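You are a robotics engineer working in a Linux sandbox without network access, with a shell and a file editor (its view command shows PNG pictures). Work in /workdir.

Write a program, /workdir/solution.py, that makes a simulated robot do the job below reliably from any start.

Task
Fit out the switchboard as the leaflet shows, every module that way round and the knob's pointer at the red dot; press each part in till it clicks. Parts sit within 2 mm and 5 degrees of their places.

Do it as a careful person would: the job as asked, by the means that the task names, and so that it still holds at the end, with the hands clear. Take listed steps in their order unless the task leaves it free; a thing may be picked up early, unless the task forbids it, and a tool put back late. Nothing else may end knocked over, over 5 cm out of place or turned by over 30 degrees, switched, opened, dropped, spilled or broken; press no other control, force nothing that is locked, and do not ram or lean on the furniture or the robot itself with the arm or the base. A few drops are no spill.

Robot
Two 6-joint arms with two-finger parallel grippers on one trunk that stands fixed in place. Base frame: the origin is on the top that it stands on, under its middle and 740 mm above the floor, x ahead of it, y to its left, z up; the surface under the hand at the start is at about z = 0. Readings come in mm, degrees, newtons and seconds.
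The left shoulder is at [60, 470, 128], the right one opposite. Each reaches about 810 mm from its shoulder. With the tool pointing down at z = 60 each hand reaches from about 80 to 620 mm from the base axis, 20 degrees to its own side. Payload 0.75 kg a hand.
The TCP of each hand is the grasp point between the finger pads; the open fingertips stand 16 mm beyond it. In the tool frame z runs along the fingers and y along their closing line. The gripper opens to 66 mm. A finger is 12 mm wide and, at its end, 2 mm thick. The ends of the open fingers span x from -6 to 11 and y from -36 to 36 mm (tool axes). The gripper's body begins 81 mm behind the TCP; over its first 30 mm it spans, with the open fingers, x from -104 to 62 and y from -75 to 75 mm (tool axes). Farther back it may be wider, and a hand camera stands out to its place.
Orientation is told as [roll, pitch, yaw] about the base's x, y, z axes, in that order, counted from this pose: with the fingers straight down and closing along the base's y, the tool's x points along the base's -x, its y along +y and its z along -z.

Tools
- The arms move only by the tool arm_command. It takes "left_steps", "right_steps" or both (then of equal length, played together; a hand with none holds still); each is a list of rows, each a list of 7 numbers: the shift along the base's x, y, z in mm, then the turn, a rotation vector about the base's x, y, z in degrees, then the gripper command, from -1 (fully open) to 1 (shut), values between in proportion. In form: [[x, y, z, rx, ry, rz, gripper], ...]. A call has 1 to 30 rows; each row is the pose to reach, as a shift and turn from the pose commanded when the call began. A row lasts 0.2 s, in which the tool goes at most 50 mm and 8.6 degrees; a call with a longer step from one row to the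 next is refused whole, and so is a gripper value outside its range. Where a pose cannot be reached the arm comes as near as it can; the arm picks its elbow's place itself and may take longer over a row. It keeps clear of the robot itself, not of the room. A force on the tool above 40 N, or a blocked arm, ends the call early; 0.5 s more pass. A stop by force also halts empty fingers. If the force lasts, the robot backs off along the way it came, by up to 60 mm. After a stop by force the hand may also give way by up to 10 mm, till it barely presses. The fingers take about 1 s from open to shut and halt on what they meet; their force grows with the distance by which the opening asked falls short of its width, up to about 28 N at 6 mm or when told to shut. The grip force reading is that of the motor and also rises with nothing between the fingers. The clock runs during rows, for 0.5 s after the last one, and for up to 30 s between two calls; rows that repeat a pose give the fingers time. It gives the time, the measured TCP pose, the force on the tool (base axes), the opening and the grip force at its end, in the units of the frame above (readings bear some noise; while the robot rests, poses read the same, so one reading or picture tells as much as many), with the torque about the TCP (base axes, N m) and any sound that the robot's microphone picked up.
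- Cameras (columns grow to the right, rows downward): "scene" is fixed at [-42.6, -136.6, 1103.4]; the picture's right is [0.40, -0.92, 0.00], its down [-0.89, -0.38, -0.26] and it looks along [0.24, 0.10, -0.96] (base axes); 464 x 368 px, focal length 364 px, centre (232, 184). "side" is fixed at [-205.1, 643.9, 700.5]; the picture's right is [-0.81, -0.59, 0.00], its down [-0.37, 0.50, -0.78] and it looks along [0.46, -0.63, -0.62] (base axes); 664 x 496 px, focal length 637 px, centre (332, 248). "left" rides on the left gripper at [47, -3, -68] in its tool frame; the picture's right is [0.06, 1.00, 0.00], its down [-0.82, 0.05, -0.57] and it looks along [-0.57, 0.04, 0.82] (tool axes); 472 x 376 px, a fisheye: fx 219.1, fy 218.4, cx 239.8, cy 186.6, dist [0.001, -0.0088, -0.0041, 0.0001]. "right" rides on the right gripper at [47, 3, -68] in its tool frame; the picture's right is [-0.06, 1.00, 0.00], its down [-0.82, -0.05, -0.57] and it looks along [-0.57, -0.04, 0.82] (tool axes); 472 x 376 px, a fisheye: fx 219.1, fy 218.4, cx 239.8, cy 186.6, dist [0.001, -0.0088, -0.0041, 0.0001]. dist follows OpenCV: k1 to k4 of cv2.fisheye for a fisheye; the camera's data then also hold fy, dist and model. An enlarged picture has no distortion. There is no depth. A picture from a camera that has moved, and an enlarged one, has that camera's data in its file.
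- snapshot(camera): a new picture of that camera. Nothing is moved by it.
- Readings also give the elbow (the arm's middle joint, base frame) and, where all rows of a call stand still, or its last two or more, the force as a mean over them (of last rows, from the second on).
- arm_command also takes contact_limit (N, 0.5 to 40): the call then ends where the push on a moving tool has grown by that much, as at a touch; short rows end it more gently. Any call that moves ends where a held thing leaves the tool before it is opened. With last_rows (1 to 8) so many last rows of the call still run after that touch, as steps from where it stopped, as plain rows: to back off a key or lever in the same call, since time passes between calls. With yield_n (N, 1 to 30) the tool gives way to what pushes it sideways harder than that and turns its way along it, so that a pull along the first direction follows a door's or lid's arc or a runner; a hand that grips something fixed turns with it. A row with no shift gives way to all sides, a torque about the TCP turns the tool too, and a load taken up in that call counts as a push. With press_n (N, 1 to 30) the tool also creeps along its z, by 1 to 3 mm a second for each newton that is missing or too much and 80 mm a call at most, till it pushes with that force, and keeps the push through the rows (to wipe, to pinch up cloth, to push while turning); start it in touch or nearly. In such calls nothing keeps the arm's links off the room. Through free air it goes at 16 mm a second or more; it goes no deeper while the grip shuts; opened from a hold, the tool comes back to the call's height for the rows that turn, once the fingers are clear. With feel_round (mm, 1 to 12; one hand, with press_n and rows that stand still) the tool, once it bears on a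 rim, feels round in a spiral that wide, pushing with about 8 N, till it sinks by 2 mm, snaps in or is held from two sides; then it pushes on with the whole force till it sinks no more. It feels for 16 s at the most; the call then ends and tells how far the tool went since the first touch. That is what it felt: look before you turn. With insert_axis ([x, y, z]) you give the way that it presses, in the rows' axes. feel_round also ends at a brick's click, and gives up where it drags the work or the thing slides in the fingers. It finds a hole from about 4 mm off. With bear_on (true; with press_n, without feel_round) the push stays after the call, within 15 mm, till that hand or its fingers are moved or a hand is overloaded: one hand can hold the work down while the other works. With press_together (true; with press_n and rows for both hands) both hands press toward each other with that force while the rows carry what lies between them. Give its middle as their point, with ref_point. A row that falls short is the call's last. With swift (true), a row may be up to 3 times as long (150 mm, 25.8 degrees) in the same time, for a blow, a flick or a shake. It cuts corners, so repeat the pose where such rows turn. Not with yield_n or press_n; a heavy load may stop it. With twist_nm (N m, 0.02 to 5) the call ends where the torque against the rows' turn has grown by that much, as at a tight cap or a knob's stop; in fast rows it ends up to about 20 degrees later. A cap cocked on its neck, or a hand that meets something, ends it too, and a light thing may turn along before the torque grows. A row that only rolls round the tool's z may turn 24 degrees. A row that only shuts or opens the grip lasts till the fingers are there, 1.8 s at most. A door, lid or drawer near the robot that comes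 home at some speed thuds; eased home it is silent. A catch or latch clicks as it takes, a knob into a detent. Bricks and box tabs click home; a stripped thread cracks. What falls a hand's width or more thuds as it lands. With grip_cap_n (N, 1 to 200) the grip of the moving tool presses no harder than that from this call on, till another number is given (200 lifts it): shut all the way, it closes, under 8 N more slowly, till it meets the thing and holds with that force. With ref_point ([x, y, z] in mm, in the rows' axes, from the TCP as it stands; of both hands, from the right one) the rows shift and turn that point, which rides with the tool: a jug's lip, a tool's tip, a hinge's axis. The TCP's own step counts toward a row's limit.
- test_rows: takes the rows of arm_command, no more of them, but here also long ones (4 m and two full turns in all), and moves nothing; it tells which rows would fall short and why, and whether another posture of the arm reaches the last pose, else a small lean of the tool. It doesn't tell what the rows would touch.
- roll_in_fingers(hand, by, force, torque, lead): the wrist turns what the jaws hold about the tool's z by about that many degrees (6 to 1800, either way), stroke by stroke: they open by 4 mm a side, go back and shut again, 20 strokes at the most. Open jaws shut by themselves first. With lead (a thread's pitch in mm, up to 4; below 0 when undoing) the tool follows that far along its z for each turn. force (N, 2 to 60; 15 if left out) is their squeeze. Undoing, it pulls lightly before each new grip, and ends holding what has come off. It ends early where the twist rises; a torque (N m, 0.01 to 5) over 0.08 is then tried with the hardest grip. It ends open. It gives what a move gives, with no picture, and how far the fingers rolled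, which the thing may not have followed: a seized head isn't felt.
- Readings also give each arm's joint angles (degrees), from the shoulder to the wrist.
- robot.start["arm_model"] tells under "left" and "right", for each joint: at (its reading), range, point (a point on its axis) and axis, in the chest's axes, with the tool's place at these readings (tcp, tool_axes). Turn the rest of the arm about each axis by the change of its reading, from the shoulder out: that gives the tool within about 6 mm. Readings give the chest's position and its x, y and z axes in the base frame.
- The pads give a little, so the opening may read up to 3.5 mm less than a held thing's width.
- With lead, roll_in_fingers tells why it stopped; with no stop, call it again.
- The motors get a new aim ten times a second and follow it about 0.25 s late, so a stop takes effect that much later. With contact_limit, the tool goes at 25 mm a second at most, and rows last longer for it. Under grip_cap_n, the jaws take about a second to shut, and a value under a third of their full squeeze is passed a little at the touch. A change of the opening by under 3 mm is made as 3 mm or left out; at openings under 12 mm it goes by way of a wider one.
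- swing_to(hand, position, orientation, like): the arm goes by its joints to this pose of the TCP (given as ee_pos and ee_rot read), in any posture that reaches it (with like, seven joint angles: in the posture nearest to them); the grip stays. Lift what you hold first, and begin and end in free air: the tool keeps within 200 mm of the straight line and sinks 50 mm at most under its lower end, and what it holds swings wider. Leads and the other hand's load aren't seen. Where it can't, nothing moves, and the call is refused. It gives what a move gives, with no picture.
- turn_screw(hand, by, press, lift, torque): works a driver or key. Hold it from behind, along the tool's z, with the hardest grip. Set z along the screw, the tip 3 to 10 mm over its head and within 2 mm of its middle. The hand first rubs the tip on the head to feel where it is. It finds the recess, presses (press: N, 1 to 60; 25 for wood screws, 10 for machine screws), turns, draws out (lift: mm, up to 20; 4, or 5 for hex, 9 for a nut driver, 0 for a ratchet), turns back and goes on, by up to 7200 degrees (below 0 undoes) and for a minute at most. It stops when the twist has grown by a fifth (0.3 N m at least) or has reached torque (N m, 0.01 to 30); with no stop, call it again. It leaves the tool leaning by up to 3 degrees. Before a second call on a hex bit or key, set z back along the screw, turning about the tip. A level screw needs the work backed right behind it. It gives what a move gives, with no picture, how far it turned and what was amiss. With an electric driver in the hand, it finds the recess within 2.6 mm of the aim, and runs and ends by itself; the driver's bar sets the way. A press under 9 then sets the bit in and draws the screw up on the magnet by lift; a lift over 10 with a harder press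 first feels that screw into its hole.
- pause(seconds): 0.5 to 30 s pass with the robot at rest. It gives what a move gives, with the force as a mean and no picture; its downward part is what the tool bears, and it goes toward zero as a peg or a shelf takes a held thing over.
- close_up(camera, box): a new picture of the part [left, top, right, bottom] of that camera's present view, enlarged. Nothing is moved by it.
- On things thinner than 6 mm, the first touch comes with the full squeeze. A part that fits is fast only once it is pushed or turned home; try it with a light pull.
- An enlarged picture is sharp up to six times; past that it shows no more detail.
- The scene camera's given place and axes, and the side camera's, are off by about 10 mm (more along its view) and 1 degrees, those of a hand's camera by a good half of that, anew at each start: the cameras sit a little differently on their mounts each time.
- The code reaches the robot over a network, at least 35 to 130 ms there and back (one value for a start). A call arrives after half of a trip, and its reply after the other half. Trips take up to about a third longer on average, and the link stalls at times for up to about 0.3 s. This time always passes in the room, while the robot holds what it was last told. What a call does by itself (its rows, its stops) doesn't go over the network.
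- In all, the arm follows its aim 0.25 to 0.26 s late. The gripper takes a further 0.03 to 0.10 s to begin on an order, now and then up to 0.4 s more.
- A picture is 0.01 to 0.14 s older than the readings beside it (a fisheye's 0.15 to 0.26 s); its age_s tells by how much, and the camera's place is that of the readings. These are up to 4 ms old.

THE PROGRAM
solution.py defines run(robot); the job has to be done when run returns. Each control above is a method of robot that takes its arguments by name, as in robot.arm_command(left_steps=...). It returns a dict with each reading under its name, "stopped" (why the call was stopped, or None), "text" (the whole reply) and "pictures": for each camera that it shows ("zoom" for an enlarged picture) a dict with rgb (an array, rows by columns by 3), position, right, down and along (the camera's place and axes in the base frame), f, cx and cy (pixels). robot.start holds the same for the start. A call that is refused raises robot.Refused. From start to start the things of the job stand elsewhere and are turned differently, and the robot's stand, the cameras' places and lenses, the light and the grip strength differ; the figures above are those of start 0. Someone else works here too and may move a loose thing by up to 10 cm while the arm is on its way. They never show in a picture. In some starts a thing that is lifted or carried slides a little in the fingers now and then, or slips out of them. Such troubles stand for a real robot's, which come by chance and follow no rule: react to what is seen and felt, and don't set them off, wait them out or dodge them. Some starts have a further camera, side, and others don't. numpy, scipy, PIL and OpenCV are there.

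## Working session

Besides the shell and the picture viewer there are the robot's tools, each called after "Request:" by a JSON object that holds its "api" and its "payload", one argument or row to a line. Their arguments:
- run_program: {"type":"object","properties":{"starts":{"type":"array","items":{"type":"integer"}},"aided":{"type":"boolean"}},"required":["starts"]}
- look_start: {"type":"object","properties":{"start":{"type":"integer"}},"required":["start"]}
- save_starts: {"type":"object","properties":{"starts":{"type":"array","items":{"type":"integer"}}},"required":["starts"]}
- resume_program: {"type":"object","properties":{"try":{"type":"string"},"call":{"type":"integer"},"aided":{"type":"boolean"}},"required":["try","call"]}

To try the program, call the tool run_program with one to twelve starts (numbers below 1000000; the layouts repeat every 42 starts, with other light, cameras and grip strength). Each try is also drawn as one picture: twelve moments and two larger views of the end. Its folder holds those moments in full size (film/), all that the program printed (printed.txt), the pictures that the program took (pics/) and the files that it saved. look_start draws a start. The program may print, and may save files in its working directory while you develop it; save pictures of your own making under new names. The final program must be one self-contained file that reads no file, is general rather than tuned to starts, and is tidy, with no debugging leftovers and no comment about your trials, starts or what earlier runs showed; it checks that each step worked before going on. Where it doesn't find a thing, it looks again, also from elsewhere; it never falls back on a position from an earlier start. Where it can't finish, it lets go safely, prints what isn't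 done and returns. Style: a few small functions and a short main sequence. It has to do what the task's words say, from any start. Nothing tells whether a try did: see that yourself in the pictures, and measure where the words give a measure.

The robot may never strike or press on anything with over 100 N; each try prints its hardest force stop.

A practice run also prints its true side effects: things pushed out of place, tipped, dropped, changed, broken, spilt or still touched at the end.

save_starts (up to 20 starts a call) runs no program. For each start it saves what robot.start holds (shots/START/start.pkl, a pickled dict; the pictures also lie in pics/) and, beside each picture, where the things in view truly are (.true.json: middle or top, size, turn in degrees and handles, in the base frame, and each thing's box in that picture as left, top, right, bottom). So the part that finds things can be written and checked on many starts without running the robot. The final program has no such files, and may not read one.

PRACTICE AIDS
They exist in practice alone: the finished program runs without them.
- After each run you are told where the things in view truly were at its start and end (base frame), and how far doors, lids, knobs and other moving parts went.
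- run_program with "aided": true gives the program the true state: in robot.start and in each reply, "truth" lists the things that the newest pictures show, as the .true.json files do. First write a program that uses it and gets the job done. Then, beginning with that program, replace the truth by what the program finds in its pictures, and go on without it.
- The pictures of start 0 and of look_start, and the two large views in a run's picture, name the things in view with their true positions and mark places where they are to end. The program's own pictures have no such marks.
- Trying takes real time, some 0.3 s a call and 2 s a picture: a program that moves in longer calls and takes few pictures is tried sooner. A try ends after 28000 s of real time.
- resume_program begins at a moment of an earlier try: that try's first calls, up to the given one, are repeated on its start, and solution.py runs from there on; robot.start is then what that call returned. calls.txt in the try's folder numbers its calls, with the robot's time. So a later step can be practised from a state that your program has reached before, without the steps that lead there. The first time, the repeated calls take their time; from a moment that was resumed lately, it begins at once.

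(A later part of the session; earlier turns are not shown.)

```bash
cd /workdir; cat src/a_base.py src/b_shape.py src/c_models.py
```

```text
import copy

import cv2
import numpy as np
from scipy.spatial import ConvexHull
from scipy.spatial.transform import Rotation

# ---------------------------------------------------------------- poses (4 x 4, mm and degrees)

X, Y, Z = np.eye(3)
SAME = np.eye(4)


def pose(at=(0, 0, 0), turn=(0, 0, 0)):
    T = np.eye(4)
    T[:3, :3] = cv2.Rodrigues(np.radians(np.array(turn, float)))[0]
    T[:3, 3] = at
    return T


def turned(axis, degrees):
    return pose(turn=np.multiply(axis, degrees))


def raised(T, height):
    return pose((0, 0, height)) @ T


def inv(T):
    return np.linalg.inv(T)


def carry(T, points):
    return np.asarray(points) @ T[:3, :3].T + T[:3, 3]


def norm(v):
    return np.linalg.norm(v, axis=-1)


def unit(v):
    return v / (norm(v)[..., None] + 1e-12)


def step(A, B):
    """Shift and turn, both in the outer axes, that bring pose A to pose B."""
    turn = Rotation.from_matrix(B[:3, :3] @ A[:3, :3].T).as_rotvec(degrees=True)
    return np.r_[B[:3, 3] - A[:3, 3], turn]


def stepped(T, d):
    """Pose T after the shift and turn d."""
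    return pose(T[:3, 3] + d[:3], d[3:6]) @ pose(-T[:3, 3]) @ T


def apart(A, B):
    """Distance and angle between two poses."""
    return norm(step(A, B).reshape(2, 3))


def between(A, B, shift, turn):
    """The poses that lead from A to B in steps no longer than these."""
    count = int(max(apart(A, B) / [shift, turn])) + 1
    return [stepped(A, step(A, B) * (k + 1) / count) for k in range(count)]


def heading(v):
    return np.degrees(np.arctan2(v[1], v[0]))


def lean(v):
    """Angle of a unit vector from straight up."""
    return np.degrees(np.arccos(np.clip(v[2], -1, 1)))


def solve(residuals, x, rounds=5):
    """Gauss-Newton: the x that makes the residuals small."""
    for _ in range(rounds):
        r = residuals(x)
        J = np.stack([(residuals(x + d) - r) / 1e-3 for d in 1e-3 * np.eye(len(x))], 1)
        x = x - np.linalg.lstsq(J, r, rcond=None)[0]
    return x


# ---------------------------------------------------------------- shapes made of convex pieces

TABLE, WHITE, GREY, DARK, BLACK, RED, BLUE, GOLD, WOOD, HOLE = range(10)


class Piece:
    """The hull of some corners, rounded off by `bevel`, of one stuff."""

    def __init__(self, stuff, corners, bevel=0.0, spacing=2.0):
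        self.stuff, self.corners, self.bevel = stuff, np.array(corners, float), bevel
        hull = ConvexHull(self.corners)
        self.planes = np.unique(hull.equations.round(6) + 0.0, axis=0) - [0, 0, 0, bevel]
        rims = []
        for i, face in enumerate(hull.simplices):
            for k, j in enumerate(hull.neighbors[i]):
                n1, n2 = hull.equations[i, :3], hull.equations[j, :3]
                a, b = self.corners[np.delete(face, k)]
                length = np.linalg.norm(b - a)
                if i < j and n1 @ n2 < 0.9999 and length > 0.3:
                    count = int(np.ceil(length / spacing))
                    rims += [np.r_[a + (b - a) * (s + 0.5) / count, unit(b - a), n1, n2, bevel]
                             for s in range(count)]
        self.rims = np.array(rims)

    def moved(self, T):
        piece, R = copy.copy(self), T[:3, :3].T
        piece.corners, piece.planes = carry(T, self.corners), self.planes @ inv(T)
        piece.rims = np.hstack([carry(T, self.rims[:, :3]), *[self.rims[:, k:k + 3] @ R for k in (3, 6, 9)], self.rims[:, 12:]])
        return piece


def block(stuff, x, y, z, bevel=0.0, place=np.eye(4), spacing=2.0):
    """A cuboid; each extent is a (low, high) pair or a size about zero."""
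    ends = [np.array(e if np.ndim(e) else (-e / 2, e / 2)) + [bevel, -bevel] for e in (x, y, z)]
    corners = [(a, b, c) for a in ends[0] for b in ends[1] for c in ends[2]]
    return Piece(stuff, carry(place, corners), bevel, spacing)


def ring(radius, z, sides=32):
    around = np.linspace(0, 2 * np.pi, sides, endpoint=False)
    return np.c_[np.cos(around), np.sin(around), 0 * around] * radius * (1 + (np.pi / sides) ** 2 / 3) + z * Z


def drum(stuff, x, y, radius, z, sides=12):
    return Piece(stuff, np.vstack([ring(radius, h, sides) for h in z]) + [x, y, 0])


def film(z, layer=1):
    """The z extent of a mark printed on a face at height z."""
    return z, z + 0.02 * layer


class Shape:
    def __init__(self, *pieces):
        self.pieces = pieces
        self.stuffs = np.array([p.stuff for p in pieces])
        self.planes = np.vstack([p.planes for p in pieces]).astype(np.float32)
        self.firsts = np.cumsum([0] + [len(p.planes) for p in pieces[:-1]])
        self.rims = np.vstack([p.rims for p in pieces])
        self.owners = np.repeat(np.arange(len(pieces)), [len(p.rims) for p in pieces])
        self.corners = np.vstack([p.corners for p in pieces])
        self.middle = (self.corners.min(0) + self.corners.max(0)) / 2
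        self.radius = norm(self.corners - self.middle).max() + 2

    def hit(self, T, eye, rays):
        """For rays from `eye`, the distance to the shape at pose T and the piece that is met."""
        eye, rays = carry(inv(T), eye), rays @ T[:3, :3]
        sight = self.middle - eye
        near = np.flatnonzero((rays @ sight) ** 2 > sight @ sight - self.radius ** 2)
        along = self.planes[:, :3] @ rays[near].T.astype(np.float32)
        t = -(self.planes @ np.r_[eye, 1].astype(np.float32))[:, None] / (along + np.float32(1e-12))
        enter = np.maximum.reduceat(np.where(along < 0, t, 0), self.firsts)
        enter[enter >= np.minimum.reduceat(np.where(along < 0, np.inf, t), self.firsts)] = np.inf
        depth, piece = np.full(len(rays), np.inf), np.zeros(len(rays), int)
        depth[near], piece[near] = enter.min(0), enter.argmin(0)
        return depth, piece


def stuff_along(things, eye, rays):
    """Distance and stuff of the nearest of `things`, (shape, pose) pairs, on each ray."""
    depth, stuff = np.full(len(rays), np.inf), np.full(len(rays), TABLE)
    for shape, T in things:
        t, piece = shape.hit(T, eye, rays)
        nearer = t < depth
        depth[nearer], stuff[nearer] = t[nearer], shape.stuffs[piece[nearer]]
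    return depth, stuff


# ---------------------------------------------------------------- the parts

G = dict(bw=4.8, bl=37.3, bh=19.6, cw=0.4, cl=44.6, ch=28.6, cb=0.8, bb=0.5,
         rw=15., rl=38.2, rz=29.1, rt=4.1, ry=0., mw=10.3, ml=4.6, my=14.8,
         s0y=11.46, s0r=4.1, s1x=8.15, s1y=0., s1r=2.25, s2x=9.45, s2y=-10.4, s2r=2.95,
         fw=31., fl=20.5, fy=-7.5, fh=1., fdy=13.5, fdr=4.1,
         rr=18.2, rdr=1.9, rsr=3., rsh=40., rbr=1.15,
         kr=12.82, kb=14.08, kc=0.9, kd=1.1, kh=17., kw=2.2, k0=2.03, k1=11.6, kt=0.25,
         FL=206., FW=58.8, FH=8., Fl=182., Fw=47., Fb=0.6,
         BL=240., BW=176., BH=40., GL=192., GW=50., GY=43., bay=38.8, rib=3.2, pitch=22.5, Bb=1.2)


for _k in 'bl bh cl ch rw rl rz mw ml my s0y s0r s1x s1r s2x s2y s2r fw fl fy fdy fdr rr'.split(): G[_k] *= 1.012
G.update(bw=4.6, cw=0.1, unit=22.62)


def module(cap, units, *marks):
    wide = G['unit'] * units
    return Shape(block(DARK, wide - G['bw'], G['bl'], (0, G['bh']), G['bb']),
                 block(cap, wide - G['cw'], G['cl'], (G['bh'], G['ch']), G['cb']), *marks)


def switch(cap, mark, corners):
    rocker = pose((0, G['ry'], G['rz']), X * G['rt'])
    return module(cap, 1, block(cap, G['rw'], G['rl'], (-3, 1), 0.4, rocker),
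                  Piece(mark, carry(rocker, [(s * x, y, z) for x, y in corners for s in (-1, 1) for z in film(1)]), spacing=1))


def build():
    top = film(G['ch'])
    dots = [(G['rr'] * np.cos(a), G['rr'] * np.sin(a)) for a in np.radians(90 - 50 * np.arange(5))]
    bar = [(G['mw'] / 2, G['my'] + s * G['ml'] / 2) for s in (-1, 1)]
    S = dict(
        light=switch(WHITE, RED, bar), power=switch(RED, WHITE, bar),
        bell=switch(BLUE, WHITE, [(0.5, -2.4), (3.3, -5), (5.2, -13.1)]),
        socket=module(WHITE, 2, drum(BLACK, 0, G['s0y'], G['s0r'], top),
                      *[drum(BLACK, s * G[k + 'x'], G[k + 'y'], G[k + 'r'], top) for s in (-1, 1) for k in ('s1', 's2')]),
        fuse=module(BLACK, 2, block(WHITE, G['fw'], (G['fy'] - G['fl'] / 2, G['fy'] + G['fl'] / 2), (G['ch'] - 2, G['ch'] + G['fh']), 0.5),
                    drum(RED, 0, G['fdy'], G['fdr'], top)),
        regulator=module(GREY, 2, drum(RED, *dots[0], G['rdr'], top), *[drum(BLACK, *d, G['rbr'], top, 8) for d in dots[1:]],
                         drum(GREY, 0, 0, G['rsr'], (G['ch'], G['rsh']))),
        knob=Shape(Piece(WHITE, [*ring(G['kb'], 0), *ring(G['kr'], G['kh'] - G['kd']), *ring(G['kr'] - G['kc'], G['kh'])]),
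                   block(RED, G['kw'], (G['k0'], G['k1']), (G['kh'] - 1, G['kh'] + G['kt']), spacing=0.7)),
        frame=Shape(*[block(GOLD, G['FL'], sorted((s * G['Fw'] / 2, s * G['FW'] / 2)), (0, G['FH']), G['Fb'], spacing=4) for s in (-1, 1)],
                    *[block(GOLD, sorted((s * G['Fl'] / 2, s * G['FL'] / 2)), G['FW'], (0, G['FH']), G['Fb']) for s in (-1, 1)]))
    pieces = [block(WOOD, G['BL'], G['BW'], (-G['BH'], 0), G['Bb'], spacing=6)]
    for s, widths in ((1, (1, 1, 1, 1, 1, 1, 2)), (-1, (2, 1, 2, 1, 2))):
        row = pose((0, s * G['GY'], 0))
        pieces.append(block(GREY, G['GL'], G['GW'], film(0), place=row, spacing=4))
        x = -4 * G['pitch']
        for w in widths:
            pieces.append(block(HOLE, (x + G['rib'] / 2, x + w * G['pitch'] - G['rib'] / 2), G['bay'], film(0, 2), place=row, spacing=4))
            x += w * G['pitch']
    S['box'] = Shape(*pieces)
    S['finger'] = Shape(Piece(BLACK, [(s * x, y, z) for s in (-1, 1) for x, ys, z in
                                      ((5.05, (0, 1.6), 16), (17.8, (3.25, 13.9), -30), (28, (3, 24), -70)) for y in ys], spacing=1))
    S['leaflet'] = Shape(block(WHITE, (0, 1), 420, (0, 297), place=turned(Y, 30), spacing=8))
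    return S


SHAPES = build()
```

```bash
cd /workdir; cat src/d_view.py src/e_kin.py
```

```text
# ---------------------------------------------------------------- pictures

TABLE_RGB = np.array([100, 130, 95.])
# Per stuff: mean and spread of (log brightness, greenness, warmth).
COLOURS = np.array([
    [0.00, 0.26, 0.05, 0.35, 0.07, 0.10],
    [0.60, 0.00, 0.08, 0.30, 0.05, 0.12],
    [0.35, 0.00, 0.03, 0.30, 0.05, 0.10],
    [-0.50, 0.00, 0.05, 0.50, 0.05, 0.12],
    [-1.10, 0.00, 0.05, 0.55, 0.07, 0.15],
    [-0.15, -0.60, 1.20, 0.45, 0.25, 0.40],
    [-0.20, 0.05, -0.90, 0.45, 0.15, 0.35],
    [0.35, 0.20, 0.75, 0.35, 0.10, 0.25],
    [-0.40, -0.12, 0.75, 0.50, 0.12, 0.30],
    [-0.90, -0.04, 0.30, 0.55, 0.09, 0.35]], np.float32)


def tint(rgb):
    r, g, b = np.moveaxis(np.log(rgb + 12), -1, 0)
    return np.stack([np.log((rgb.mean(-1) + 12) / 120), g - (r + b) / 2, r - b], -1)


def misfit(tints, stuff):
    """How badly colours suit a stuff, as a squared distance."""
    return (((tints - COLOURS[stuff, :3]) / COLOURS[stuff, 3:]) ** 2).sum(-1)


def suits(tints, stuff):
    return 1 / (1 + (misfit(tints, stuff) / 7) ** 2)


class View:
    """A picture, balanced on the table's green, and its camera's pose T."""

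    def __init__(self, picture, gain=None):
        self.f = np.array([picture['f'], picture.get('fy', picture['f'])])
        self.centre = np.array([picture['cx'], picture['cy']]) - 0.5
        self.dist = picture.get('dist')
        self.T = pose(picture['position'])
        self.T[:3, :3] = Rotation.from_matrix(np.c_[picture['right'], picture['down'], picture['along']]).as_matrix()
        rgb = picture['rgb'].astype(np.float32)
        few = rgb[::4, ::4].reshape(-1, 3)
        green = few[(few[:, 1] ** 2 > 1.35 * few[:, 0] * few[:, 2]) & (few[:, 1] > few.max(1) - 1) & (few[:, 1] > 40)]
        self.gain = TABLE_RGB / np.median(green, 0) if gain is None and len(green) > 50 else gain
        self.rgb = rgb * np.float32(1 if self.gain is None else self.gain)
        self.size = np.array(rgb.shape[1::-1])

    def bent(self, angle):
        return angle * np.polyval([*self.dist[::-1], 1], angle ** 2)

    def pixels(self, points):
        p = carry(inv(self.T), points)
        if self.dist is None:
            return p[..., :2] / np.maximum(p[..., 2:], 1e-3) * self.f + self.centre
        angle = np.arctan2(np.linalg.norm(p[..., :2], axis=-1, keepdims=True), p[..., 2:])
        return unit(p[..., :2]) * self.bent(np.minimum(angle, 1.5)) * self.f + self.centre

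    def rays(self, pixels):
        p = (pixels - self.centre) / self.f
        if self.dist is None:
            return unit(np.c_[p, np.ones(len(p))]) @ self.T[:3, :3].T
        angles = np.linspace(0, 1.5, 200)
        angle = np.interp(np.linalg.norm(p, axis=1), self.bent(angles), angles)
        return np.c_[unit(p) * np.sin(angle)[:, None], np.cos(angle)] @ self.T[:3, :3].T

    def spots(self, pixels, height):
        """Where the pixels' rays come down to a height."""
        rays = self.rays(np.atleast_2d(pixels))
        return self.T[:3, 3] + rays * (height - self.T[2, 3]) / np.minimum(rays[:, 2:], -0.02)

    def shows(self, pixels, margin=3):
        inside = ((pixels > margin) & (pixels < self.size - 1 - margin)).all(-1)
        if self.dist is not None:
            inside &= np.linalg.norm((pixels - self.centre) / self.f, axis=-1) < 1.02
        return inside

    def colours(self, pixels):
        return cv2.remap(self.rgb, pixels.astype(np.float32), None, cv2.INTER_LINEAR,
                         borderMode=cv2.BORDER_REPLICATE)


# ---------------------------------------------------------------- fitting a shape's outlines to a picture

def outline(view, shape, T, others):
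    """Visible points of the shape's outlines: place, outward image normal, stuff inside and outside."""
    eye, rims = view.T[:3, 3], shape.rims
    sight = unit(rims[:, :3] - carry(inv(T), eye))
    out = unit(np.cross(rims[:, 3:6], sight))
    out *= np.sign(((rims[:, 6:9] + rims[:, 9:12]) * out).sum(1))[:, None]
    points = rims[:, :3] + out * rims[:, 12:]
    pixels = view.pixels(carry(T, points))
    keep = ((rims[:, 6:9] * sight).sum(1) * (rims[:, 9:12] * sight).sum(1) < 0) & view.shows(pixels)
    index = np.flatnonzero(keep)
    points, pixels, inner = points[keep], pixels[keep], shape.stuffs[shape.owners[keep]]
    along = unit(view.pixels(carry(T, points + 0.1 * rims[keep, 3:6])) - pixels)
    normal = np.c_[along[:, 1], -along[:, 0]]
    normal *= np.sign(((view.pixels(carry(T, points + 0.1 * out[keep])) - pixels) * normal).sum(1))[:, None]
    distance = np.linalg.norm(carry(T, points) - eye, axis=1)
    span = (1.5 + 0.3 * view.f[0] / distance)[:, None]
    rays = view.rays(np.vstack([pixels - span * normal, pixels + span * normal]))
    depth, stuff = (a.reshape(2, -1) for a in stuff_along([(shape, T)] + others, eye, rays))
    slack = 1.5 + 6 * span[:, 0] * distance / view.f[0]
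    seen = (stuff[0] == inner) & (stuff[1] != inner) & (depth.min(0) > distance - slack)
    return index[seen], points[seen], pixels[seen], normal[seen], inner[seen], stuff[1][seen]


def edges(view, pixels, normal, inner, outer, reach):
    """How far along each normal the wanted change of colour lies, and how clear it is (0 to 1)."""
    s = np.arange(-reach - 3, reach + 4)
    line = pixels[:, None] + s[:, None] * normal[:, None]
    aside = 1.2 * np.c_[normal[:, 1], -normal[:, 0]][:, None]
    rgb = sum(view.colours(line + k * aside) for k in (-1, 0, 1)) / 3
    tints = tint(rgb)
    own, other = suits(tints, inner[:, None]), suits(tints, outer[:, None])
    slope = np.linalg.norm(rgb[:, 2:] - rgb[:, :-2], axis=2)
    before, here, after = slope[:, 1:-3], slope[:, 2:-2], slope[:, 3:-1]
    clear = here / (here + 12) * own[:, :-6] * np.maximum(other, 0.5 * (1 - own))[:, 6:]
    clear *= (here >= before) & (here >= after)
    rows, best = np.arange(len(pixels)), (clear * np.exp(-(s[3:-3] / reach) ** 2)).argmax(1)
    a, b, c = before[rows, best], here[rows, best], after[rows, best]
    return s[3:-3][best] + np.clip((a - c) / (2 * (a + c - 2 * b) - 1e-6), -0.5, 0.5), clear[rows, best]


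def fit(views, shape, T, others=(), sigma=(20, 20, 20, 10, 10, 10), reaches=(16, 10, 6, 4, 3), start=None):
    """The pose near T (spread `sigma`) whose outlines lie on the edges, and the share of them that do."""
    wanted, sigma, share = T, np.array(sigma, float), 0.0
    T = T if start is None else start
    for reach in reaches:
        found = []
        for view in views:
            _, points, pixels, normal, inner, outer = outline(view, shape, T, list(others))
            if len(points):
                off, clear = edges(view, pixels, normal, inner, outer, reach)
                found.append((view, points, pixels + off[:, None] * normal, normal, clear))
        if sum(len(f[1]) for f in found) < 15:
            return T, 0.0
        clear = np.concatenate([f[4] for f in found])

        def gaps(T):
            return np.concatenate([((v.pixels(carry(T, p)) - u) * n).sum(1) for v, p, u, n, _ in found])

        gap = gaps(T)
        J = np.stack([(gaps(stepped(T, 0.01 * d)) - gap) / 0.01 for d in np.eye(6)], 1)
        d, prior = np.zeros(6), step(wanted, T)
        for soft in np.geomspace(reach, max(0.6, reach / 6), 6):
            w = clear / (1 + ((gap + J @ d) / soft) ** 2) ** 2 / (2 * soft) ** 2
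            d = -np.linalg.solve(J.T @ (J * w[:, None]) + np.diag(sigma ** -2), J.T @ (w * gap) + prior / sigma ** 2)
        T = stepped(T, d)
        share = np.mean(np.minimum(1, clear / 0.2) * (np.abs(gap + J @ d) < 1.8))
    return T, share


def sweep(view, guesses, others, reach, grain):
    """Slide each (shape, pose) guess by up to `reach` mm; gives the area that speaks for it, and its pose."""
    eye, play = view.T[:3, 3], int(reach / grain)
    corners = np.vstack([carry(T, shape.corners) for shape, T in guesses])
    stride = grain * view.f[0] / norm(corners.mean(0) - eye)
    pixels = np.clip(view.pixels(corners), -300, view.size + 300)
    low, high = pixels.min(0) - (play + 3) * stride, pixels.max(0) + (play + 4) * stride
    grid = np.stack(np.meshgrid(*[np.arange(a, b, stride) for a, b in zip(low, high)]), -1)
    rays = view.rays(grid.reshape(-1, 2)).reshape(*grid.shape[:2], 3)
    depth, behind = (a.reshape(grid.shape[:2]) for a in stuff_along(others, eye, rays.reshape(-1, 3)))
    hidden = (behind != TABLE) & (eye[2] + np.minimum(depth, 1e4) * rays[..., 2] > corners[:, 2].max())
    tints = tint(sum(view.colours(grid + stride * np.array(d)) for d in ((.1, .3), (.3, -.1), (-.1, -.3), (-.3, .1))) / 4)
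    shown, ground = np.float32(view.shows(grid, 0) & ~hidden), suits(tints, behind)
    votes = [shown * (ground - 1) / 2] + [shown * (suits(tints, stuff) - ground) for stuff in range(1, len(COLOURS))]
    inner = rays[play:len(rays) - play, play:rays.shape[1] - play]
    results = []
    for shape, T in guesses:
        drawn = stuff_along([(shape, T)], eye, inner.reshape(-1, 3))[1].reshape(inner.shape[:2])
        near = cv2.dilate(np.uint8(drawn), np.ones((5, 5))) > 0
        total = sum(cv2.matchTemplate(votes[s], np.float32(near & (drawn == s)), cv2.TM_CCORR) for s in np.unique(drawn))
        row, column = np.unravel_index(total.argmax(), total.shape)
        middle = carry(T, shape.middle)
        there = view.spots(view.pixels(middle) + stride * np.array([column - play, row - play]), middle[2])[0]
        results.append((total.max() * grain ** 2, pose(there - middle) @ T if play else T))
    return results


def lock(views, shape, T, others, sigma, good, tries=12, reaches=(24, 16, 10, 6, 4, 3, 3)):
    """Like fit, but begun from several sides until the share is `good`."""
    best, dice = (T, 0.0), np.random.default_rng(0)
    for k in range(tries):
        start = stepped(best[0] if k % 2 else T, dice.normal(0, sigma) * 0.4 * (k > 0))
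        best = max(best, fit(views, shape, T, others, sigma, reaches, start), key=lambda found: found[1])
        if best[1] > good:
            break
    return best


# ---------------------------------------------------------------- an arm's joints

SIDES = dict(left=1, right=-1)
DOWN = np.diag([-1., 1, -1, 1])
AXES = np.array([Z, Y, Y, X, Y, X])
UPPER, FORE, HAND = np.array([59.55, 0, 300]), 300, 199.7
LINKS = [SAME, pose(UPPER, -90 * Y), pose(FORE * X), SAME, SAME, pose(HAND * X, 90 * Y)]
MASSES = [(1, 0.8, UPPER / 2), (2, 0.6, 130 * X), (2, 0.2, FORE * X), (4, 0.7, 90 * X)]
GIVE = np.array([0.2, 0.2, 0.12, 0.7, 0.35, 0.7])  # degrees per N m


def shoulder(side):
    return np.array([60, 470 * SIDES[side], 128.])


def chain(side, q):
    """The frames of the six joints at the angles q, and the tool's."""
    frames, T = [], pose(shoulder(side))
    for axis, angle, link in zip(AXES, q, LINKS):
        frames.append(T @ turned(axis, angle))
        T = frames[-1] @ link
    return np.array(frames + [T])


def tool_at(side, q):
    return chain(side, q)[6]


def angles(side, T):
    """Joint angles for one tool pose or many; the elbow's is 0 beyond the reach."""
    wrist = T[..., :3, 3] - HAND * T[..., :3, 2] - shoulder(side)
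    out, up, far, upper = norm(wrist[..., :2]), wrist[..., 2], norm(wrist), norm(UPPER)
    waist = np.arctan2(wrist[..., 1], wrist[..., 0])
    rise = np.arctan2(out, up) - np.arccos(np.minimum(1, (upper ** 2 + far ** 2 - FORE ** 2) / (2 * upper * far)))
    dip = np.arctan2(upper * np.cos(rise) - up, out - upper * np.sin(rise))
    fore = Rotation.from_euler('ZY', np.stack([waist, dip], -1)).as_matrix()
    M = fore.swapaxes(-1, -2) @ T[..., :3, :3] @ LINKS[5][:3, :3].T
    rise -= np.arctan2(UPPER[0], UPPER[2])
    return np.degrees(np.stack([waist, rise, (dip - rise + np.pi / 2) * (far < upper + FORE),
                                np.arctan2(M[..., 1, 0], -M[..., 2, 0]), np.arccos(np.clip(M[..., 0, 0], -1, 1)),
                                np.arctan2(M[..., 0, 1], M[..., 0, 2])], -1))


def torques(side, q, push=(0, 0, 0), weight=1):
    """What the arm's weight and a force on the tool put on each joint (N m)."""
    frames = chain(side, q)
    loads = [(j, carry(frames[j], at), -9.8 * mass * weight * Z) for j, mass, at in MASSES] + [(5, frames[6, :3, 3], push)]
    axes = np.einsum('jab,jb->ja', frames[:6, :3, :3], AXES)
    return sum((np.cross(at - frames[:6, :3, 3], force) * axes).sum(1) * (np.arange(6) <= j) for j, at, force in loads) / 1000


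def within(q, elbow):
    """Whether joint angles are well inside their ranges, with the elbow bent at least so far."""
    return ((q > [-150, -95, elbow, -110, 14, -166]) & (q < [150, 68, 170, 110, 121, 166])).all(-1)
```

```bash
cd /workdir; cat src/f_arm.py src/g_find.py
```

```text
# ---------------------------------------------------------------- cameras and arms

class Miss(Exception):
    """A step did not work."""


class Camera:
    """Takes pictures; `mend` brings the place that is told for it to its true place."""

    def __init__(self, robot, name):
        self.robot, self.name, self.mend, self.wide = robot, name, SAME, None

    def view(self, picture, gain=None):
        view = View(picture, gain)
        view.T = self.mend @ view.T
        return view

    def look(self):
        self.wide = self.view(self.robot.snapshot(camera=self.name)['pictures'][self.name])
        return self.wide

    def zoom(self, points, margin):
        """An enlarged picture of the points, with a margin in mm."""
        pixels = self.wide.pixels(points)
        margin *= self.wide.f[0] / norm(points.mean(0) - self.wide.T[:3, 3])
        box = np.clip([pixels.min(0) - margin, pixels.max(0) + margin], 0, self.wide.size).astype(int)
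        if (box[1] - box[0]).min() < 12:
            return self.wide
        return self.view(self.robot.close_up(camera=self.name, box=box.ravel().tolist())['pictures']['zoom'], self.wide.gain)


class Arm(Camera):
    """One arm. Its angles q and tool pose T are the readings with the joints' offsets taken out."""

    def __init__(self, robot, side):
        super().__init__(robot, side)
        self.offsets, self.mount, self.bias = np.zeros(6), SAME, np.zeros(3)
        self.opening, self.part, self.hold, self.width, self.snaps = 66, None, None, 0, 0
        self.read(robot.start)
        camera = View(robot.start['pictures'][side]).T
        self.bias = camera[:3, 3] - carry(self.told, (47, -2.8 * SIDES[side], -68.5))
        self.read(robot.start)
        self.lens, self.aimed = inv(self.told) @ camera, self.aim(self.readings, 0)

    def read(self, reply):
        turn = Rotation.from_euler('xyz', reply[self.name + '_ee_rot'], degrees=True).as_rotvec(degrees=True)
        self.told, self.load = pose(reply[self.name + '_ee_pos'] + self.bias, turn) @ DOWN, reply[self.name + '_force'][2]
        self.readings, self.gap = angles(self.name, self.told), reply[self.name + '_finger_gap']
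        self.snaps += any(sound in str(reply.get('heard')) for sound in ('snap', 'click'))
        self.reply = reply  #dev
        self.adjust(self.offsets, self.mount)

    def adjust(self, offsets, mount):
        self.offsets, self.mount, self.q = offsets, mount, self.readings + offsets
        self.T = tool_at(self.name, self.q)
        self.mend = self.T @ mount @ inv(self.told)

    def fingers(self):
        return [(SHAPES['finger'], self.T @ turned(Z, a) @ pose(Y * self.gap / 2)) for a in (0, 180)]

    def friction(self, q):
        """By how much each joint's aim has to lead it (degrees)."""
        return np.array([0.14, 0.48 + 0.072 * abs(torques(self.name, q)[1]), 0.38, 0.13, 0.19, 0.2])

    def aim(self, q, lead, push=0):
        return q + lead - GIVE * torques(self.name, q, push * Z)

    def send(self, poses, **options):
        """Command the way from the first of the poses through the others; True if nothing stopped it."""
        way = [poses[0]]
        for A, B in zip(poses, poses[1:]):
            way += between(A, B, 45, 8)
        while len(way) > 1:
            count = next((k for k, T in enumerate(way[:30]) if apart(way[0], T)[1] > 150), min(30, len(way) - 1))
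            rows = [[*map(float, step(way[0], T)), float(1 - self.opening / 33)] for T in way[1:count + 1]]
            reply = self.robot.arm_command(**{self.name + '_steps': rows}, **options)
            self.read(reply)
            if reply['stopped'] or 'out of reach' in reply['text']:
                note('   STOP', self.name, self.T[:3, 3], reply['stopped'], self.gap)  #dev
                self.aimed = self.readings if reply['stopped'] else self.aim(self.readings, 0)
                return False
            way = way[count:]
        return True

    def play(self, path, push=0, **options):
        """Run the joints through the path, easing off; their aims lead them by sag, friction and a downward push."""
        began = q = self.readings
        band, aims = self.friction(q), [self.aimed]
        lead = np.clip(self.aimed - self.aim(q, 0), -band, band)
        path = np.array([self.q, *path]) - self.offsets
        for goal in [*path[1:-1], *[path[-1] + (path[-2] - path[-1]) * rest for rest in (0.5, 0.2, 0.05, 0)]]:
            band = self.friction(goal)
            q, lead = goal, np.clip(lead + 25 * (goal - q), -band, band)
            aims.append(self.aim(q, lead, push))
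        if not self.send([tool_at(self.name, a) for a in aims], **options):
            return False
        self.aimed = aims[-1]
        if not push:
            left = np.clip(self.aimed - self.aim(self.readings, 0), -band, band)
            self.aimed = self.aim(self.readings, np.where(np.abs(self.readings - began) > 0.15, lead, left))
        return True

    def line(self, T, **options):
        """Straight to the pose T."""
        path = angles(self.name, np.array(between(self.T, T, 30, 7)))
        if not within(path, 16).all():
            raise Miss('out of reach')
        return self.play(path, **options)

    def grip(self, opening):
        self.opening = opening
        self.send([SAME, SAME])


# ---------------------------------------------------------------- finding things

NARROW, WIDE = ('light', 'power', 'bell'), ('socket', 'fuse', 'regulator')
SMALL = NARROW + WIDE + ('knob',)
CELL, CORNER = 3, np.array([-240, -720])
GRID = CORNER + CELL * np.indices((360, 480)).transpose(1, 2, 0)


def cells(points):
    """Where points fall on the table's grid."""
    index = np.clip(((points[..., :2] - CORNER) / CELL + 0.5).astype(int), 0, np.array(GRID.shape[:2]) - 1)
    return index[..., 0], index[..., 1]


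def disc(radius):
    return cv2.getStructuringElement(cv2.MORPH_ELLIPSE, (2 * round(radius / CELL) + 1,) * 2)


def from_above(view, height):
    """The picture's tints on the table's grid, and where the picture shows it."""
    points = np.dstack([GRID, np.full(GRID.shape[:2], height)])
    pixels, sight = view.pixels(points), unit(view.T[:3, 3] - points)
    return tint(view.colours(pixels)), view.shows(pixels, 0) & (sight[..., 2] > 0.45)


def rests(kind):
    """The ways in which a part can lie, about the origin; upright first."""
    tilts = [0 * X] + dict(frame=[], box=[], knob=[180 * X, 90 * Y, -90 * Y]).get(
        kind, [83.6 * Y, -83.6 * Y, 79.5 * X, -79.5 * X, 180 * X])
    shape = SHAPES[kind]
    ways = [pose(turn=tilt) @ pose(-shape.middle) for tilt in tilts]
    return [raised(T, -min(carry(T, p.corners)[:, 2].min() - p.bevel for p in shape.pieces)) for T in ways]


def lying(kinds, spot, ways=3, turns=range(0, 360, 15)):
    """Guesses, (kind, pose), of parts lying at a spot."""
    return [(kind, pose(spot, a * Z) @ rest) for kind in kinds for rest in RESTS[kind][:ways] for a in turns]


def twins(kind, T):
    """The kinds and poses that have the same outline."""
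    kinds, turns = (NARROW, 2) if kind in NARROW else (WIDE, 4) if kind in WIDE else ([kind], dict(knob=24, box=2).get(kind, 1))
    return [(k, T @ turned(Z, 360 * n / turns)) for k in kinds for n in range(turns)]


def ranked(view, guesses, others, reach, grain):
    """The guesses, slid to where they suit the picture, the best first: (score, kind, pose)."""
    found = sweep(view, [(SHAPES[kind], T) for kind, T in guesses], others, reach, grain)
    return sorted([(score, kind, T) for (score, T), (kind, _) in zip(found, guesses)], key=lambda f: -f[0])


def marks_seen(view, kind, T, others):
    """The share of the outlines of a part's marks that the picture shows."""
    index, _, *points = outline(view, SHAPES[kind], T, others)
    mark = SHAPES[kind].owners[index] > (kind != 'knob')
    if not mark.any():
        return 0
    slack = 1 + 0.5 * view.f[0] / norm(T[:3, 3] - view.T[:3, 3])
    off, clear = edges(view, *(a[mark] for a in points), int(slack) + 3)
    return (np.minimum(1, clear / 0.2) * (np.abs(off) < slack)).sum() / (mark.sum() + 8)


def recognise(view, guesses, others, reach, sigma, grain=2.0, tries=5):
    """The kind and pose that the picture shows best, and the share of its outlines that are seen."""
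    results, tried = [], []
    for _, kind, T in ranked(view, guesses, others, reach, grain):
        if any(kind == k and apart(T, other)[1] < 25 for k, other in tried):
            continue
        T, _ = lock([view], SHAPES[kind], T, others, sigma, 0.6, 2, (24, 14, 8, 5))
        alike = ranked(view, twins(kind, T), others, 0, grain / 3)
        tried += twins(kind, T)
        area, kind, T = max(alike, key=lambda f: f[0] / max(1, alike[0][0]) + 1.5 * marks_seen(view, *f[1:], others))
        T, share = fit([view], SHAPES[kind], T, others, sigma, (8, 5, 3))
        results.append((max(1, alike[0][0]) * share ** 2, kind, T, share))
        if len(results) == tries or share > 0.85:
            break
    return max(results, key=lambda r: r[0])[1:]


def paint(canvas, points, value):
    cv2.fillConvexPoly(canvas, cv2.convexHull(np.int32(np.c_[cells(points)[::-1]])), float(value))


def green_cells(view, height=0):
    tints, seen = from_above(view, height)
    return cv2.morphologyEx(np.uint8(seen & (suits(tints, TABLE) > 0.5)), cv2.MORPH_OPEN, disc(3))


def lumps(view, known):
    """Spots on the table, away from the known things, where something of a part's size and colours lies."""
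    (tints, seen), green = from_above(view, 15), green_cells(view, 15)
    table, taken = np.zeros_like(green), np.zeros_like(green)
    paint(table, GRID[green > 0], 1)
    for shape, T in known:
        paint(taken, view.spots(view.pixels(carry(T, shape.corners)), 15), 1)
    solid = cv2.morphologyEx(table & np.uint8(seen) & ~green & ~cv2.dilate(taken, disc(6)), cv2.MORPH_OPEN, disc(6))
    solid &= ~cv2.morphologyEx(solid, cv2.MORPH_OPEN, disc(39))
    bright = np.isin(np.argmin([misfit(tints, stuff) for stuff in range(len(COLOURS))], 0), (WHITE, GREY, RED, BLUE))
    amount = cv2.GaussianBlur(np.float32(solid) * (0.2 + bright), (0, 0), 10 / CELL)
    peaks = (amount > 0.25) & (amount == cv2.dilate(amount, disc(18))) & (cv2.blur(np.float32(green), (31, 31)) > 0.2)
    return [np.r_[spot, 0] for spot in GRID[peaks][np.argsort(-amount[peaks])]]


RESTS = {kind: rests(kind) for kind in SMALL + ('frame', 'box')}
```

```bash
cd /workdir; cat src/h_plan.py src/i_job.py
```

```text
# ---------------------------------------------------------------- planning

HOVER = 45
FEET = Shape(drum(BLACK, 0, 0, 62, (0, 58)), *[piece for y in (470, -470) for piece in (
    drum(BLACK, 60, y, 121, (0, 102), 24), drum(BLACK, 60, y, 50, (0, 230)), block(BLACK, (-140, 60), (y - 60, y + 60), (0, 102)))])
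STAND = Shape(*[block(WHITE, (0.577 * z - 20, 180), 436, (0, z)) for z in range(20, 281, 20)])
LEANS = [0, 180] + [s * a for a in (*range(7, 71, 7), 84, 98, 112, 119, 126, 133, 140, 160) for s in (1, -1)]


def relief(things, margin):
    """The height of the things over each cell of the table."""
    ground = np.zeros(GRID.shape[:2], np.float32)
    for corners in sorted((carry(T, p.corners) for shape, T in things for p in shape.pieces), key=lambda c: c[:, 2].max()):
        paint(ground, corners, corners[:, 2].max())
    return cv2.dilate(ground, disc(margin))


def hand_points(opening):
    """Points on the hand, in the tool's frame, each with the clearance that it needs."""
    fingers = [(x * (5.5 + 0.28 * back), s * (opening / 2 + y * (2 + 0.27 * back)), 16 - back, 0.5 + back / 8)
               for back in (0, 12, 26, 46, 70) for x in (-1, 0, 1) for y in (0, 1) for s in (-1, 1)]
    rail, motor, camera, wrist = (-24, 18, 75, -81, -105), (-107, -35, 20, -100, -130), (30, 59, 12, -58, -95), (-27, 27, 27, -150, -210)
    body = [(x, y, z, 8) for low, high, wide, *ends in (rail, motor, camera, wrist) for z in ends
            for x in np.linspace(low, high, (high - low) // 20 + 1) for y in np.linspace(-wide, wide, wide // 10 + 1)]
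    return np.array(fingers + body, np.float32)


def sunk(ground, tools, points):
    """How far the hand is too low at each tool pose; infinitely so where it meets the camera's leaning mast."""
    depths = []
    for some in np.array_split(np.float32(tools), len(tools) // 2000 + 1):
        at = points[:, :3] @ some[:, :3, :3].swapaxes(1, 2) + some[:, None, :3, 3]
        mast = np.hypot(at[..., 0] - 13 + 0.43 * np.maximum(at[..., 2] - 77, 0), at[..., 1]).min(1)
        depths.append(np.where(mast < 34, np.inf, (ground[cells(at)] + points[:, 3] - at[..., 2]).max(1)))
    return np.concatenate(depths)


def grasps(kind):
    """The ways to hold a part: the tool's pose in the part's frame, and the width between the fingers."""
    body, cap = (np.ptp(p.corners, axis=0) + 2 * p.bevel for p in SHAPES[kind].pieces[:2])
    if kind == 'frame':
        ways = [(pose((x, 0, 6)), a, 58.8) for x in (0, 30, -30) for a in LEANS if abs(a) < 25]
    elif kind == 'knob':
        ways = [(pose(Z * (11 if abs(a) < 60 else 8.5), turn * Z), a, 26) for turn in range(0, 180, 30) for a in LEANS]
    else:
        ways = [(pose(24.5 * Z, turn * Z), a, cap[k]) if abs(a) < 100 else (pose(9 * Z, turn * Z), a, body[k])
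                for turn, k in ((0, 1), (90, 0)) for a in LEANS]
    if kind in NARROW:
        ways += [(pose((0, y, 15), 90 * X), s * a, 30) for y in (0, 11, -11) for s in (1, -1) for a in range(48, 133, 7)]
    return [(pinch @ turned(Y, a) @ pose(11.5 * Z, flip * Z) @ DOWN, width) for pinch, a, width in ways for flip in (0, 180)]


def opening_for(width):
    return min(66, width + 14)


def strain(side, tools):
    """How awkward tool poses are for an arm; infinite where it can't come down to them."""
    q, above = angles(side, tools), angles(side, raised(tools, HOVER + 15))
    wrist = tools[:, :3, 3] - HAND * tools[:, :3, 2]
    fine = within(q, 36) & within(above, 24) & (np.abs(q[:, 5]) < 155) & ((wrist[:, 0] > 65) | (wrist[:, 1] * SIDES[side] > 80))
    excess = np.c_[(75 - q[:, 2]) / 20, (q[:, 2] - 135) / 20, (np.abs(q[:, 5]) - 110) / 50, (40 - q[:, 4]) / 15, np.abs(q[:, 3]) / 90]
    return np.where(fine, (np.maximum(excess, 0) ** 2).sum(1), np.inf)


def efforts(ground, poses, ways):
    """The cost of holding a part at each of its poses, by each arm, in each way."""
    tools = np.array(poses)[:, None] @ np.array([grasp for grasp, _ in ways])
    widths = np.array([width for _, width in ways])
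    cost = np.full((len(poses), 2, len(ways)), np.inf)
    for width in set(widths):
        n, g = np.nonzero((widths == width) & (tools[..., 2, 2] < -0.63) & (np.abs(tools[..., 2, 1]) < 0.5))
        if len(n):
            strains = np.stack([strain(side, tools[n, g]) for side in SIDES], 1)
            n, g, strains = (a[np.isfinite(strains.min(1))] for a in (n, g, strains))
            free = sunk(ground, tools[n, g], hand_points(opening_for(width))) < 0
            free[free] = sunk(ground, raised(tools[n, g][free], HOVER + 10), hand_points(66)) < 0
            slant = (np.degrees(np.arccos(np.minimum(1, -tools[n, g, 2, 2]))) / 30) ** 2 + (tools[n, g, 2, 1] / 0.25) ** 2
            cost[n, :, g] = strains + np.where(free, slant, np.inf)[:, None]
    return cost


def free_spots(job, part):
    """Spots of bare table with room for the part."""
    bare = job.bare & np.uint8(job.ground(12, part) == 0)
    room = cv2.distanceTransform(bare, cv2.DIST_L2, 5)[::13, ::13] * CELL
    spots = GRID[::13, ::13][room > SHAPES[part.kind].radius + 6]
    reach = np.min([norm(spots - shoulder(side)[:2]) for side in SIDES], 0)
    return [np.r_[spot, 0] for spot in spots[(reach < 600) & (spots[:, 0] > 40) & (np.abs(spots[:, 1]) < 420)]]


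def route(job, part, goal, holder=None, regrip=False):
    """The first move of the cheapest chain, by way of the table, to the goal: arm, grasp, width and where to."""
    ways = grasps(part.kind) + ([(inv(holder.hold), holder.gap)] if holder else [])
    ground, tools = job.ground(3, part), np.array([grasp for grasp, _ in ways])
    start, finish = efforts(ground, [part.T, raised(goal, 6)], ways)
    fitting = (tools[:, 2, 2] < -0.88) & ((np.abs(tools[:, 1, 1]) > 0.95) | (part.kind == 'knob'))
    finish += np.where(fitting, 20 * (1 + tools[:, 2, 2]) + np.abs(tools[:, 0, 3]) / 20, np.inf)
    for a, arm in enumerate(job.arms):
        start[a] += [min(1, max(apart(arm.T, raised(part.T @ grasp, HOVER)) / [100, 40])) for grasp in tools]
    start += job.dice.uniform(0, job.misses, start.shape)
    if holder:
        start[:] = np.inf
        start[job.arms.index(holder), -1] = 0
        finish[:, -1] += 100 * regrip
    onward, stops = finish, []
    for count, enough in ((1, 6), (3, 25), (6, 1e9)):
        if (start + onward).min() < enough:
            break
        stops = np.array([T for spot in free_spots(job, part) for _, T in lying([part.kind], spot, count, range(0, 360, 30))]).reshape(-1, 4, 4)
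        if not len(stops):
            break
        stopping = efforts(ground, stops, ways)
        far = (norm(stops[:, :3, 3] - part.T[:3, 3]) + norm(stops[:, :3, 3] - goal[:3, 3])) / 400
        for _ in range(4):
            later = stopping + ((stopping + onward).min((1, 2)) + 3 + far)[:, None, None]
            onward = np.minimum(finish, later.min(0))
    a, g = np.unravel_index((start + onward).argmin(), start.shape)
    if not np.isfinite(start[a, g] + onward[a, g]):
        raise Miss('no way to bring it')
    note('  route', part.kind, job.arms[a].name, 'cost', start[a, g].round(1), onward[a, g].round(1), 'lean', lean(-tools[g][:3, 2]).round(), 'direct' if finish[a, g] <= onward[a, g] else stops[later[:, a, g].argmin()][:3, 3])  #dev
    return job.arms[a], *ways[g], None if finish[a, g] <= onward[a, g] else stops[later[:, a, g].argmin()]


def travel(job, arm, T):
    """Go over everything to the pose T, coming down on it."""
    ground, points = np.maximum(job.ground(12), 42), hand_points(max(arm.gap, arm.opening))
    if arm.part:
        rims = carry(arm.hold, SHAPES[arm.part.kind].rims[::5, :3])
        points = np.r_[points, np.c_[rims, np.zeros(len(rims))]]
    start, end = arm.q, angles(arm.name, T)
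    for attempt in range(150):
        detour = start + (end - start) * np.sort(job.dice.random((2, 6)), 0) + job.dice.normal(0, [8, 12, 20, 12, 12, 25], (2, 6)) * min(1, attempt / 30)
        corners, path = [start, *detour[:2 * (attempt > 0)], end], [start]
        for a, b in zip(corners, corners[1:]):
            tools = [tool_at(arm.name, q) for q in np.linspace(a, b, 13)]
            count = int(12 * max(max(apart(A, B) / [40, 7.3]) for A, B in zip(tools, tools[1:]))) + 1
            path += list(np.linspace(a, b, count + 1)[1:])
        tools = np.array([tool_at(arm.name, q) for q in path])
        need = np.pad(np.clip(np.r_[sunk(ground, tools[:1], points[-1:]), sunk(ground, tools[1:], points)] + 22 - attempt / 12, 10, 200), 1)
        tools[:, 2, 3] += np.max([need[:-2], need[1:-1], need[2:]], 0)
        path = angles(arm.name, tools)
        if within(path, 18).all() and sunk(ground, tools[1:], points).max() < 0:
            if not arm.play([*path, end]) or apart(arm.T, T)[0] > 25:
                raise Miss('stopped on the way')
            return
    raise Miss('no free way')


def lookouts(job, arm, point, count):
    """Unlike poses from which the hand's camera sees a point."""
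    tools = []
    for _ in range(2500):
        T = pose(turn=np.r_[job.dice.uniform(-28, 28, 2), 0]) @ turned(Z, job.dice.uniform(-180, 180)) @ DOWN
        camera = T @ arm.lens
        sight = unit(camera[:3, 2] - 0.15 * camera[:3, 1] + job.dice.normal(0, 0.15, 3))
        tools.append(pose(point - sight * job.dice.uniform(150, 300) - camera[:3, 3]) @ T)
    tools = np.array(tools)
    ground = cv2.dilate(np.maximum(job.ground(3), 42), disc(30))
    tools = tools[(strain(arm.name, tools) < 3.5) & (sunk(ground, tools, hand_points(66)) < -50)]
    tools = tools[np.argsort(norm(tools[:, :3, 3] - point))[:max(60, len(tools) // 2)]]
    if not len(tools):
        return []
    q = angles(arm.name, tools) / [10, 15, 25, 15, 15, 60]
    picks = [norm(q - q.mean(0)).argmin()]
    while len(picks) < count:
        picks.append(np.min([norm(q - q[p]) for p in picks], 0).argmax())
    return tools[sorted(picks, key=lambda p: q[p, 5])]


# ---------------------------------------------------------------- what is known of the table

def bays(row, *middles):
    return [pose((x * 22.5, row * 43, -G['bh'])) for x in middles]


# The leaflet's steps: each kind of part with its places in the box's frame.
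STEPS = [('light', bays(1, -3.5, -2.5, -1.5, 0.5, 1.5)), ('regulator', bays(1, 3)), ('bell', bays(1, -0.5)),
         ('socket', bays(-1, 0, 3)), ('power', bays(-1, -1.5, 1.5)), ('fuse', bays(-1, -3)),
         ('knob', [raised(bays(1, 3)[0], G['ch'])]), ('frame', [pose(43 * Y), pose(-43 * Y)])]
ON_TABLE, ANY_WAY = (8, 8, 4, 1, 1, 8), (6, 6, 6, 8, 8, 8)


class Part:
    def __init__(self, kind, T):
        self.kind, self.T = kind, T


class Job:
    def __init__(self, robot):
        self.robot, self.arms, self.scene = robot, [Arm(robot, side) for side in SIDES], Camera(robot, 'scene')
        self.box, self.board, self.leaflet, self.parts = None, SHAPES['box'], None, []
        self.bare = np.zeros(GRID.shape[:2], np.uint8)
        self.dice, self.misses, self.last = np.random.default_rng(0), 0, None
        self.todo = [(kind, place) for kind, places in STEPS for place in places]

    def things(self, without=None):
        """The shapes and poses of the box and the loose parts."""
        loose = [(SHAPES[p.kind], p.T) for p in self.parts if p is not without]
        return loose if self.box is None else [(self.board, self.box)] + loose

    def ground(self, margin, without=None):
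        tall = [(FEET, SAME)] + ([] if self.leaflet is None else [(STAND, self.leaflet)])
        return np.maximum(relief(tall, 0), relief(self.things(without), margin))


def park(job, but=None):
    for arm in job.arms:
        T = pose((330, 560 * SIDES[arm.name], 230), 18 * SIDES[arm.name] * Z) @ DOWN
        if arm is not but and apart(arm.T, T)[0] > 30:
            travel(job, arm, T)


def levelled(box):
    return pose(np.r_[box[:2, 3], 40], heading(box[:3, 0]) * Z)


def sight_box(job):
    """The box's pose as the scene camera shows it."""
    view = job.scene.look()
    guesses = [(job.board, T) for _, T in lying(['box'], (290, -30, 0), 1, range(0, 360, 8))]
    _, box = max(sweep(view, guesses, [], 260, 6), key=lambda found: found[0])
    close = job.scene.zoom(carry(box, job.board.corners), 25)
    box, share = max((lock([close], job.board, T, [], (15, 15, 20, 1, 1, 6), 0.85, 6) for _, T in twins('box', box)),
                     key=lambda found: found[1])
    note('box', box[:3, 3], heading(box[:3, 0]), share)  #dev
    if share < 0.5:
        raise Miss('the box is not seen')
    return box


def refind_box(job):
    box = levelled(sight_box(job))
    if (apart(box, job.box) > [4, 2]).any():
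        job.box = box


def find_box(job):
    """Find the box and the leaflet with the scene camera."""
    box = sight_box(job)
    job.box = levelled(box)
    job.scene.mend = pose(job.box[:3, 3] - box[:3, 3]) @ job.scene.mend
    view = job.scene.look()
    score, _, T = ranked(view, [('leaflet', pose((540, 0, 0), a * Z)) for a in range(-24, 25, 4)], job.things(), 180, 8)[0]
    if score > 20000:
        T, _ = fit([view], SHAPES['leaflet'], T, job.things(), (15, 15, 3, 1, 1, 4), (8, 5, 3))
        job.leaflet = pose(T[:3, 3] * [1, 1, 0], heading(T[:3, 0]) * Z)
        keep(what='leaflet', T=T, cam=job.scene.zoom(carry(T, SHAPES['leaflet'].corners), 5).T)  #dev


def errors_from(arms, sights, box):
    """The joints' offsets, the cameras' mounts and the box's place that explain the sights of the box."""
    def placed(x):
        return stepped(box, np.r_[x[:2], 0, 0, 0, x[2]])

    def residuals(x):
        errors = dict(zip(arms, x[3:].reshape(-1, 12)))
        priors = [x[:3] / [15, 15, 1.5]] + [e / [1.5, 1, 1, 3, 3, 3, 4, 4, 4, 0.6, 0.6, 0.6] for e in errors.values()]
        seen = [tool_at(arm.name, readings + errors[arm][:6]) @ pose(errors[arm][6:9], errors[arm][9:]) @ sight
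                for arm, readings, sight in sights]
        return np.concatenate(priors + [step(placed(x), T) / [0.5, 0.5, 0.5, 0.15, 0.15, 0.15] for T in seen])

    x = solve(residuals, np.zeros(3 + 12 * len(arms)), 3)
    for arm, e in zip(arms, x[3:].reshape(-1, 12)):
        arm.adjust(e[:6], pose(e[6:9], e[9:]))
    return placed(x), np.abs(residuals(x)).max()


def calibrate(job):
    """Look at the box from several sides to learn where each hand truly is."""
    first, sights = job.box, []
    for arm in sorted(job.arms, key=lambda arm: norm(shoulder(arm.name) - first[:3, 3])):
        for T in (T for _ in range(3) for T in lookouts(job, arm, job.box[:3, 3], 6)):
            count = sum(sight[0] is arm for sight in sights)
            if count >= 6:
                break
            travel(job, arm, T)
            view = arm.look()
            _, box = sweep(view, [(job.board, job.box)], arm.fingers(), 20 if count else 90, 4)[0]
            box, share = lock([view], job.board, box, arm.fingers(), (20, 20, 20, 8, 8, 8), 0.9)
            note('  sight', arm.name, round(float(share), 2), step(job.box, box))  #dev
            if share > 0.82:
                sights.append((arm, arm.readings, inv(arm.T @ arm.mount) @ box))
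                job.box, worst = errors_from(job.arms, sights, first)
                note('    worst', worst)  #dev
        park(job)
    shift = job.box @ inv(first)
    job.scene.mend = shift @ job.scene.mend
    job.leaflet = None if job.leaflet is None else shift @ job.leaflet
    note('calibrated', job.box[:3, 3], heading(job.box[:3, 0]), *[np.r_[a.offsets, step(SAME, a.mount)] for a in job.arms])  #dev


def around(spot):
    return spot + 28 * np.array([X, -X, Y, -Y, Z])


def survey(job, camera, ways=3):
    """Bring the list of loose parts up to date with what a camera shows."""
    view = camera.look()
    green = green_cells(view)
    job.bare |= green
    fingers = camera.fingers() if camera in job.arms else []
    job.parts = [p for p in job.parts if green[cells(carry(p.T, SHAPES[p.kind].rims[:, :3]))].mean() < 0.7]
    fixed = fingers + ([] if job.leaflet is None else [(SHAPES['leaflet'], job.leaflet)])
    for side in (300, -300) * (camera is job.scene):
        score, kind, T = ranked(view, lying(['frame'], (330, side, 6), 1, range(0, 180, 5)), job.things() + fixed, 400, 3)[0]
        if score > 400:
            T, share = lock([camera.zoom(carry(T, SHAPES[kind].corners), 15)], SHAPES[kind], T, job.things(), (8, 8, 3, 3, 3, 4), 0.7, 4)
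            note('  frame', round(score), T[:3, 3], round(float(share), 2))  #dev
            job.parts += [Part(kind, T)] * int(share > 0.35)
    for spot in lumps(view, job.things() + fixed):
        others = job.things() + fixed
        kind, T, share = recognise(camera.zoom(around(spot), 22), lying(SMALL, spot, ways), others, 22, ON_TABLE)
        note('  lump', spot[:2], kind, T[:3, 3].round(), round(lean(T[:3, 2])), round(heading(T[:3, 1])), round(float(share), 2))  #dev
        if share > 0.4 and all(norm(p.T[:3, 3] - T[:3, 3]) > 22 for p in job.parts):
            job.parts.append(Part(kind, T))


def search(job, kind):
    """Look for a part of a kind: by the scene camera, then by the hands where the table is not yet explained."""
    def found():
        return any(p.kind == kind for p in job.parts)

    park(job)
    survey(job, job.scene, 6)
    unknown = np.float32((job.bare == 0) & (job.ground(15) == 0) & (GRID[..., 0] > -90) & (GRID[..., 0] < 560) & (np.abs(GRID[..., 1]) < 560))
    for _ in range(12):
        if found():
            return
        spot = np.r_[GRID.reshape(-1, 2)[cv2.GaussianBlur(unknown, (0, 0), 40 / CELL).argmax()], 0]
        unknown[norm(GRID - spot[:2]) < 110] = 0
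        arm = min(job.arms, key=lambda arm: norm(shoulder(arm.name) - spot))
        park(job, arm)
        for T in lookouts(job, arm, spot, 1):
            travel(job, arm, T)
            survey(job, arm, 6)
    if not found():
        job.parts = []
        raise Miss('not found')
```

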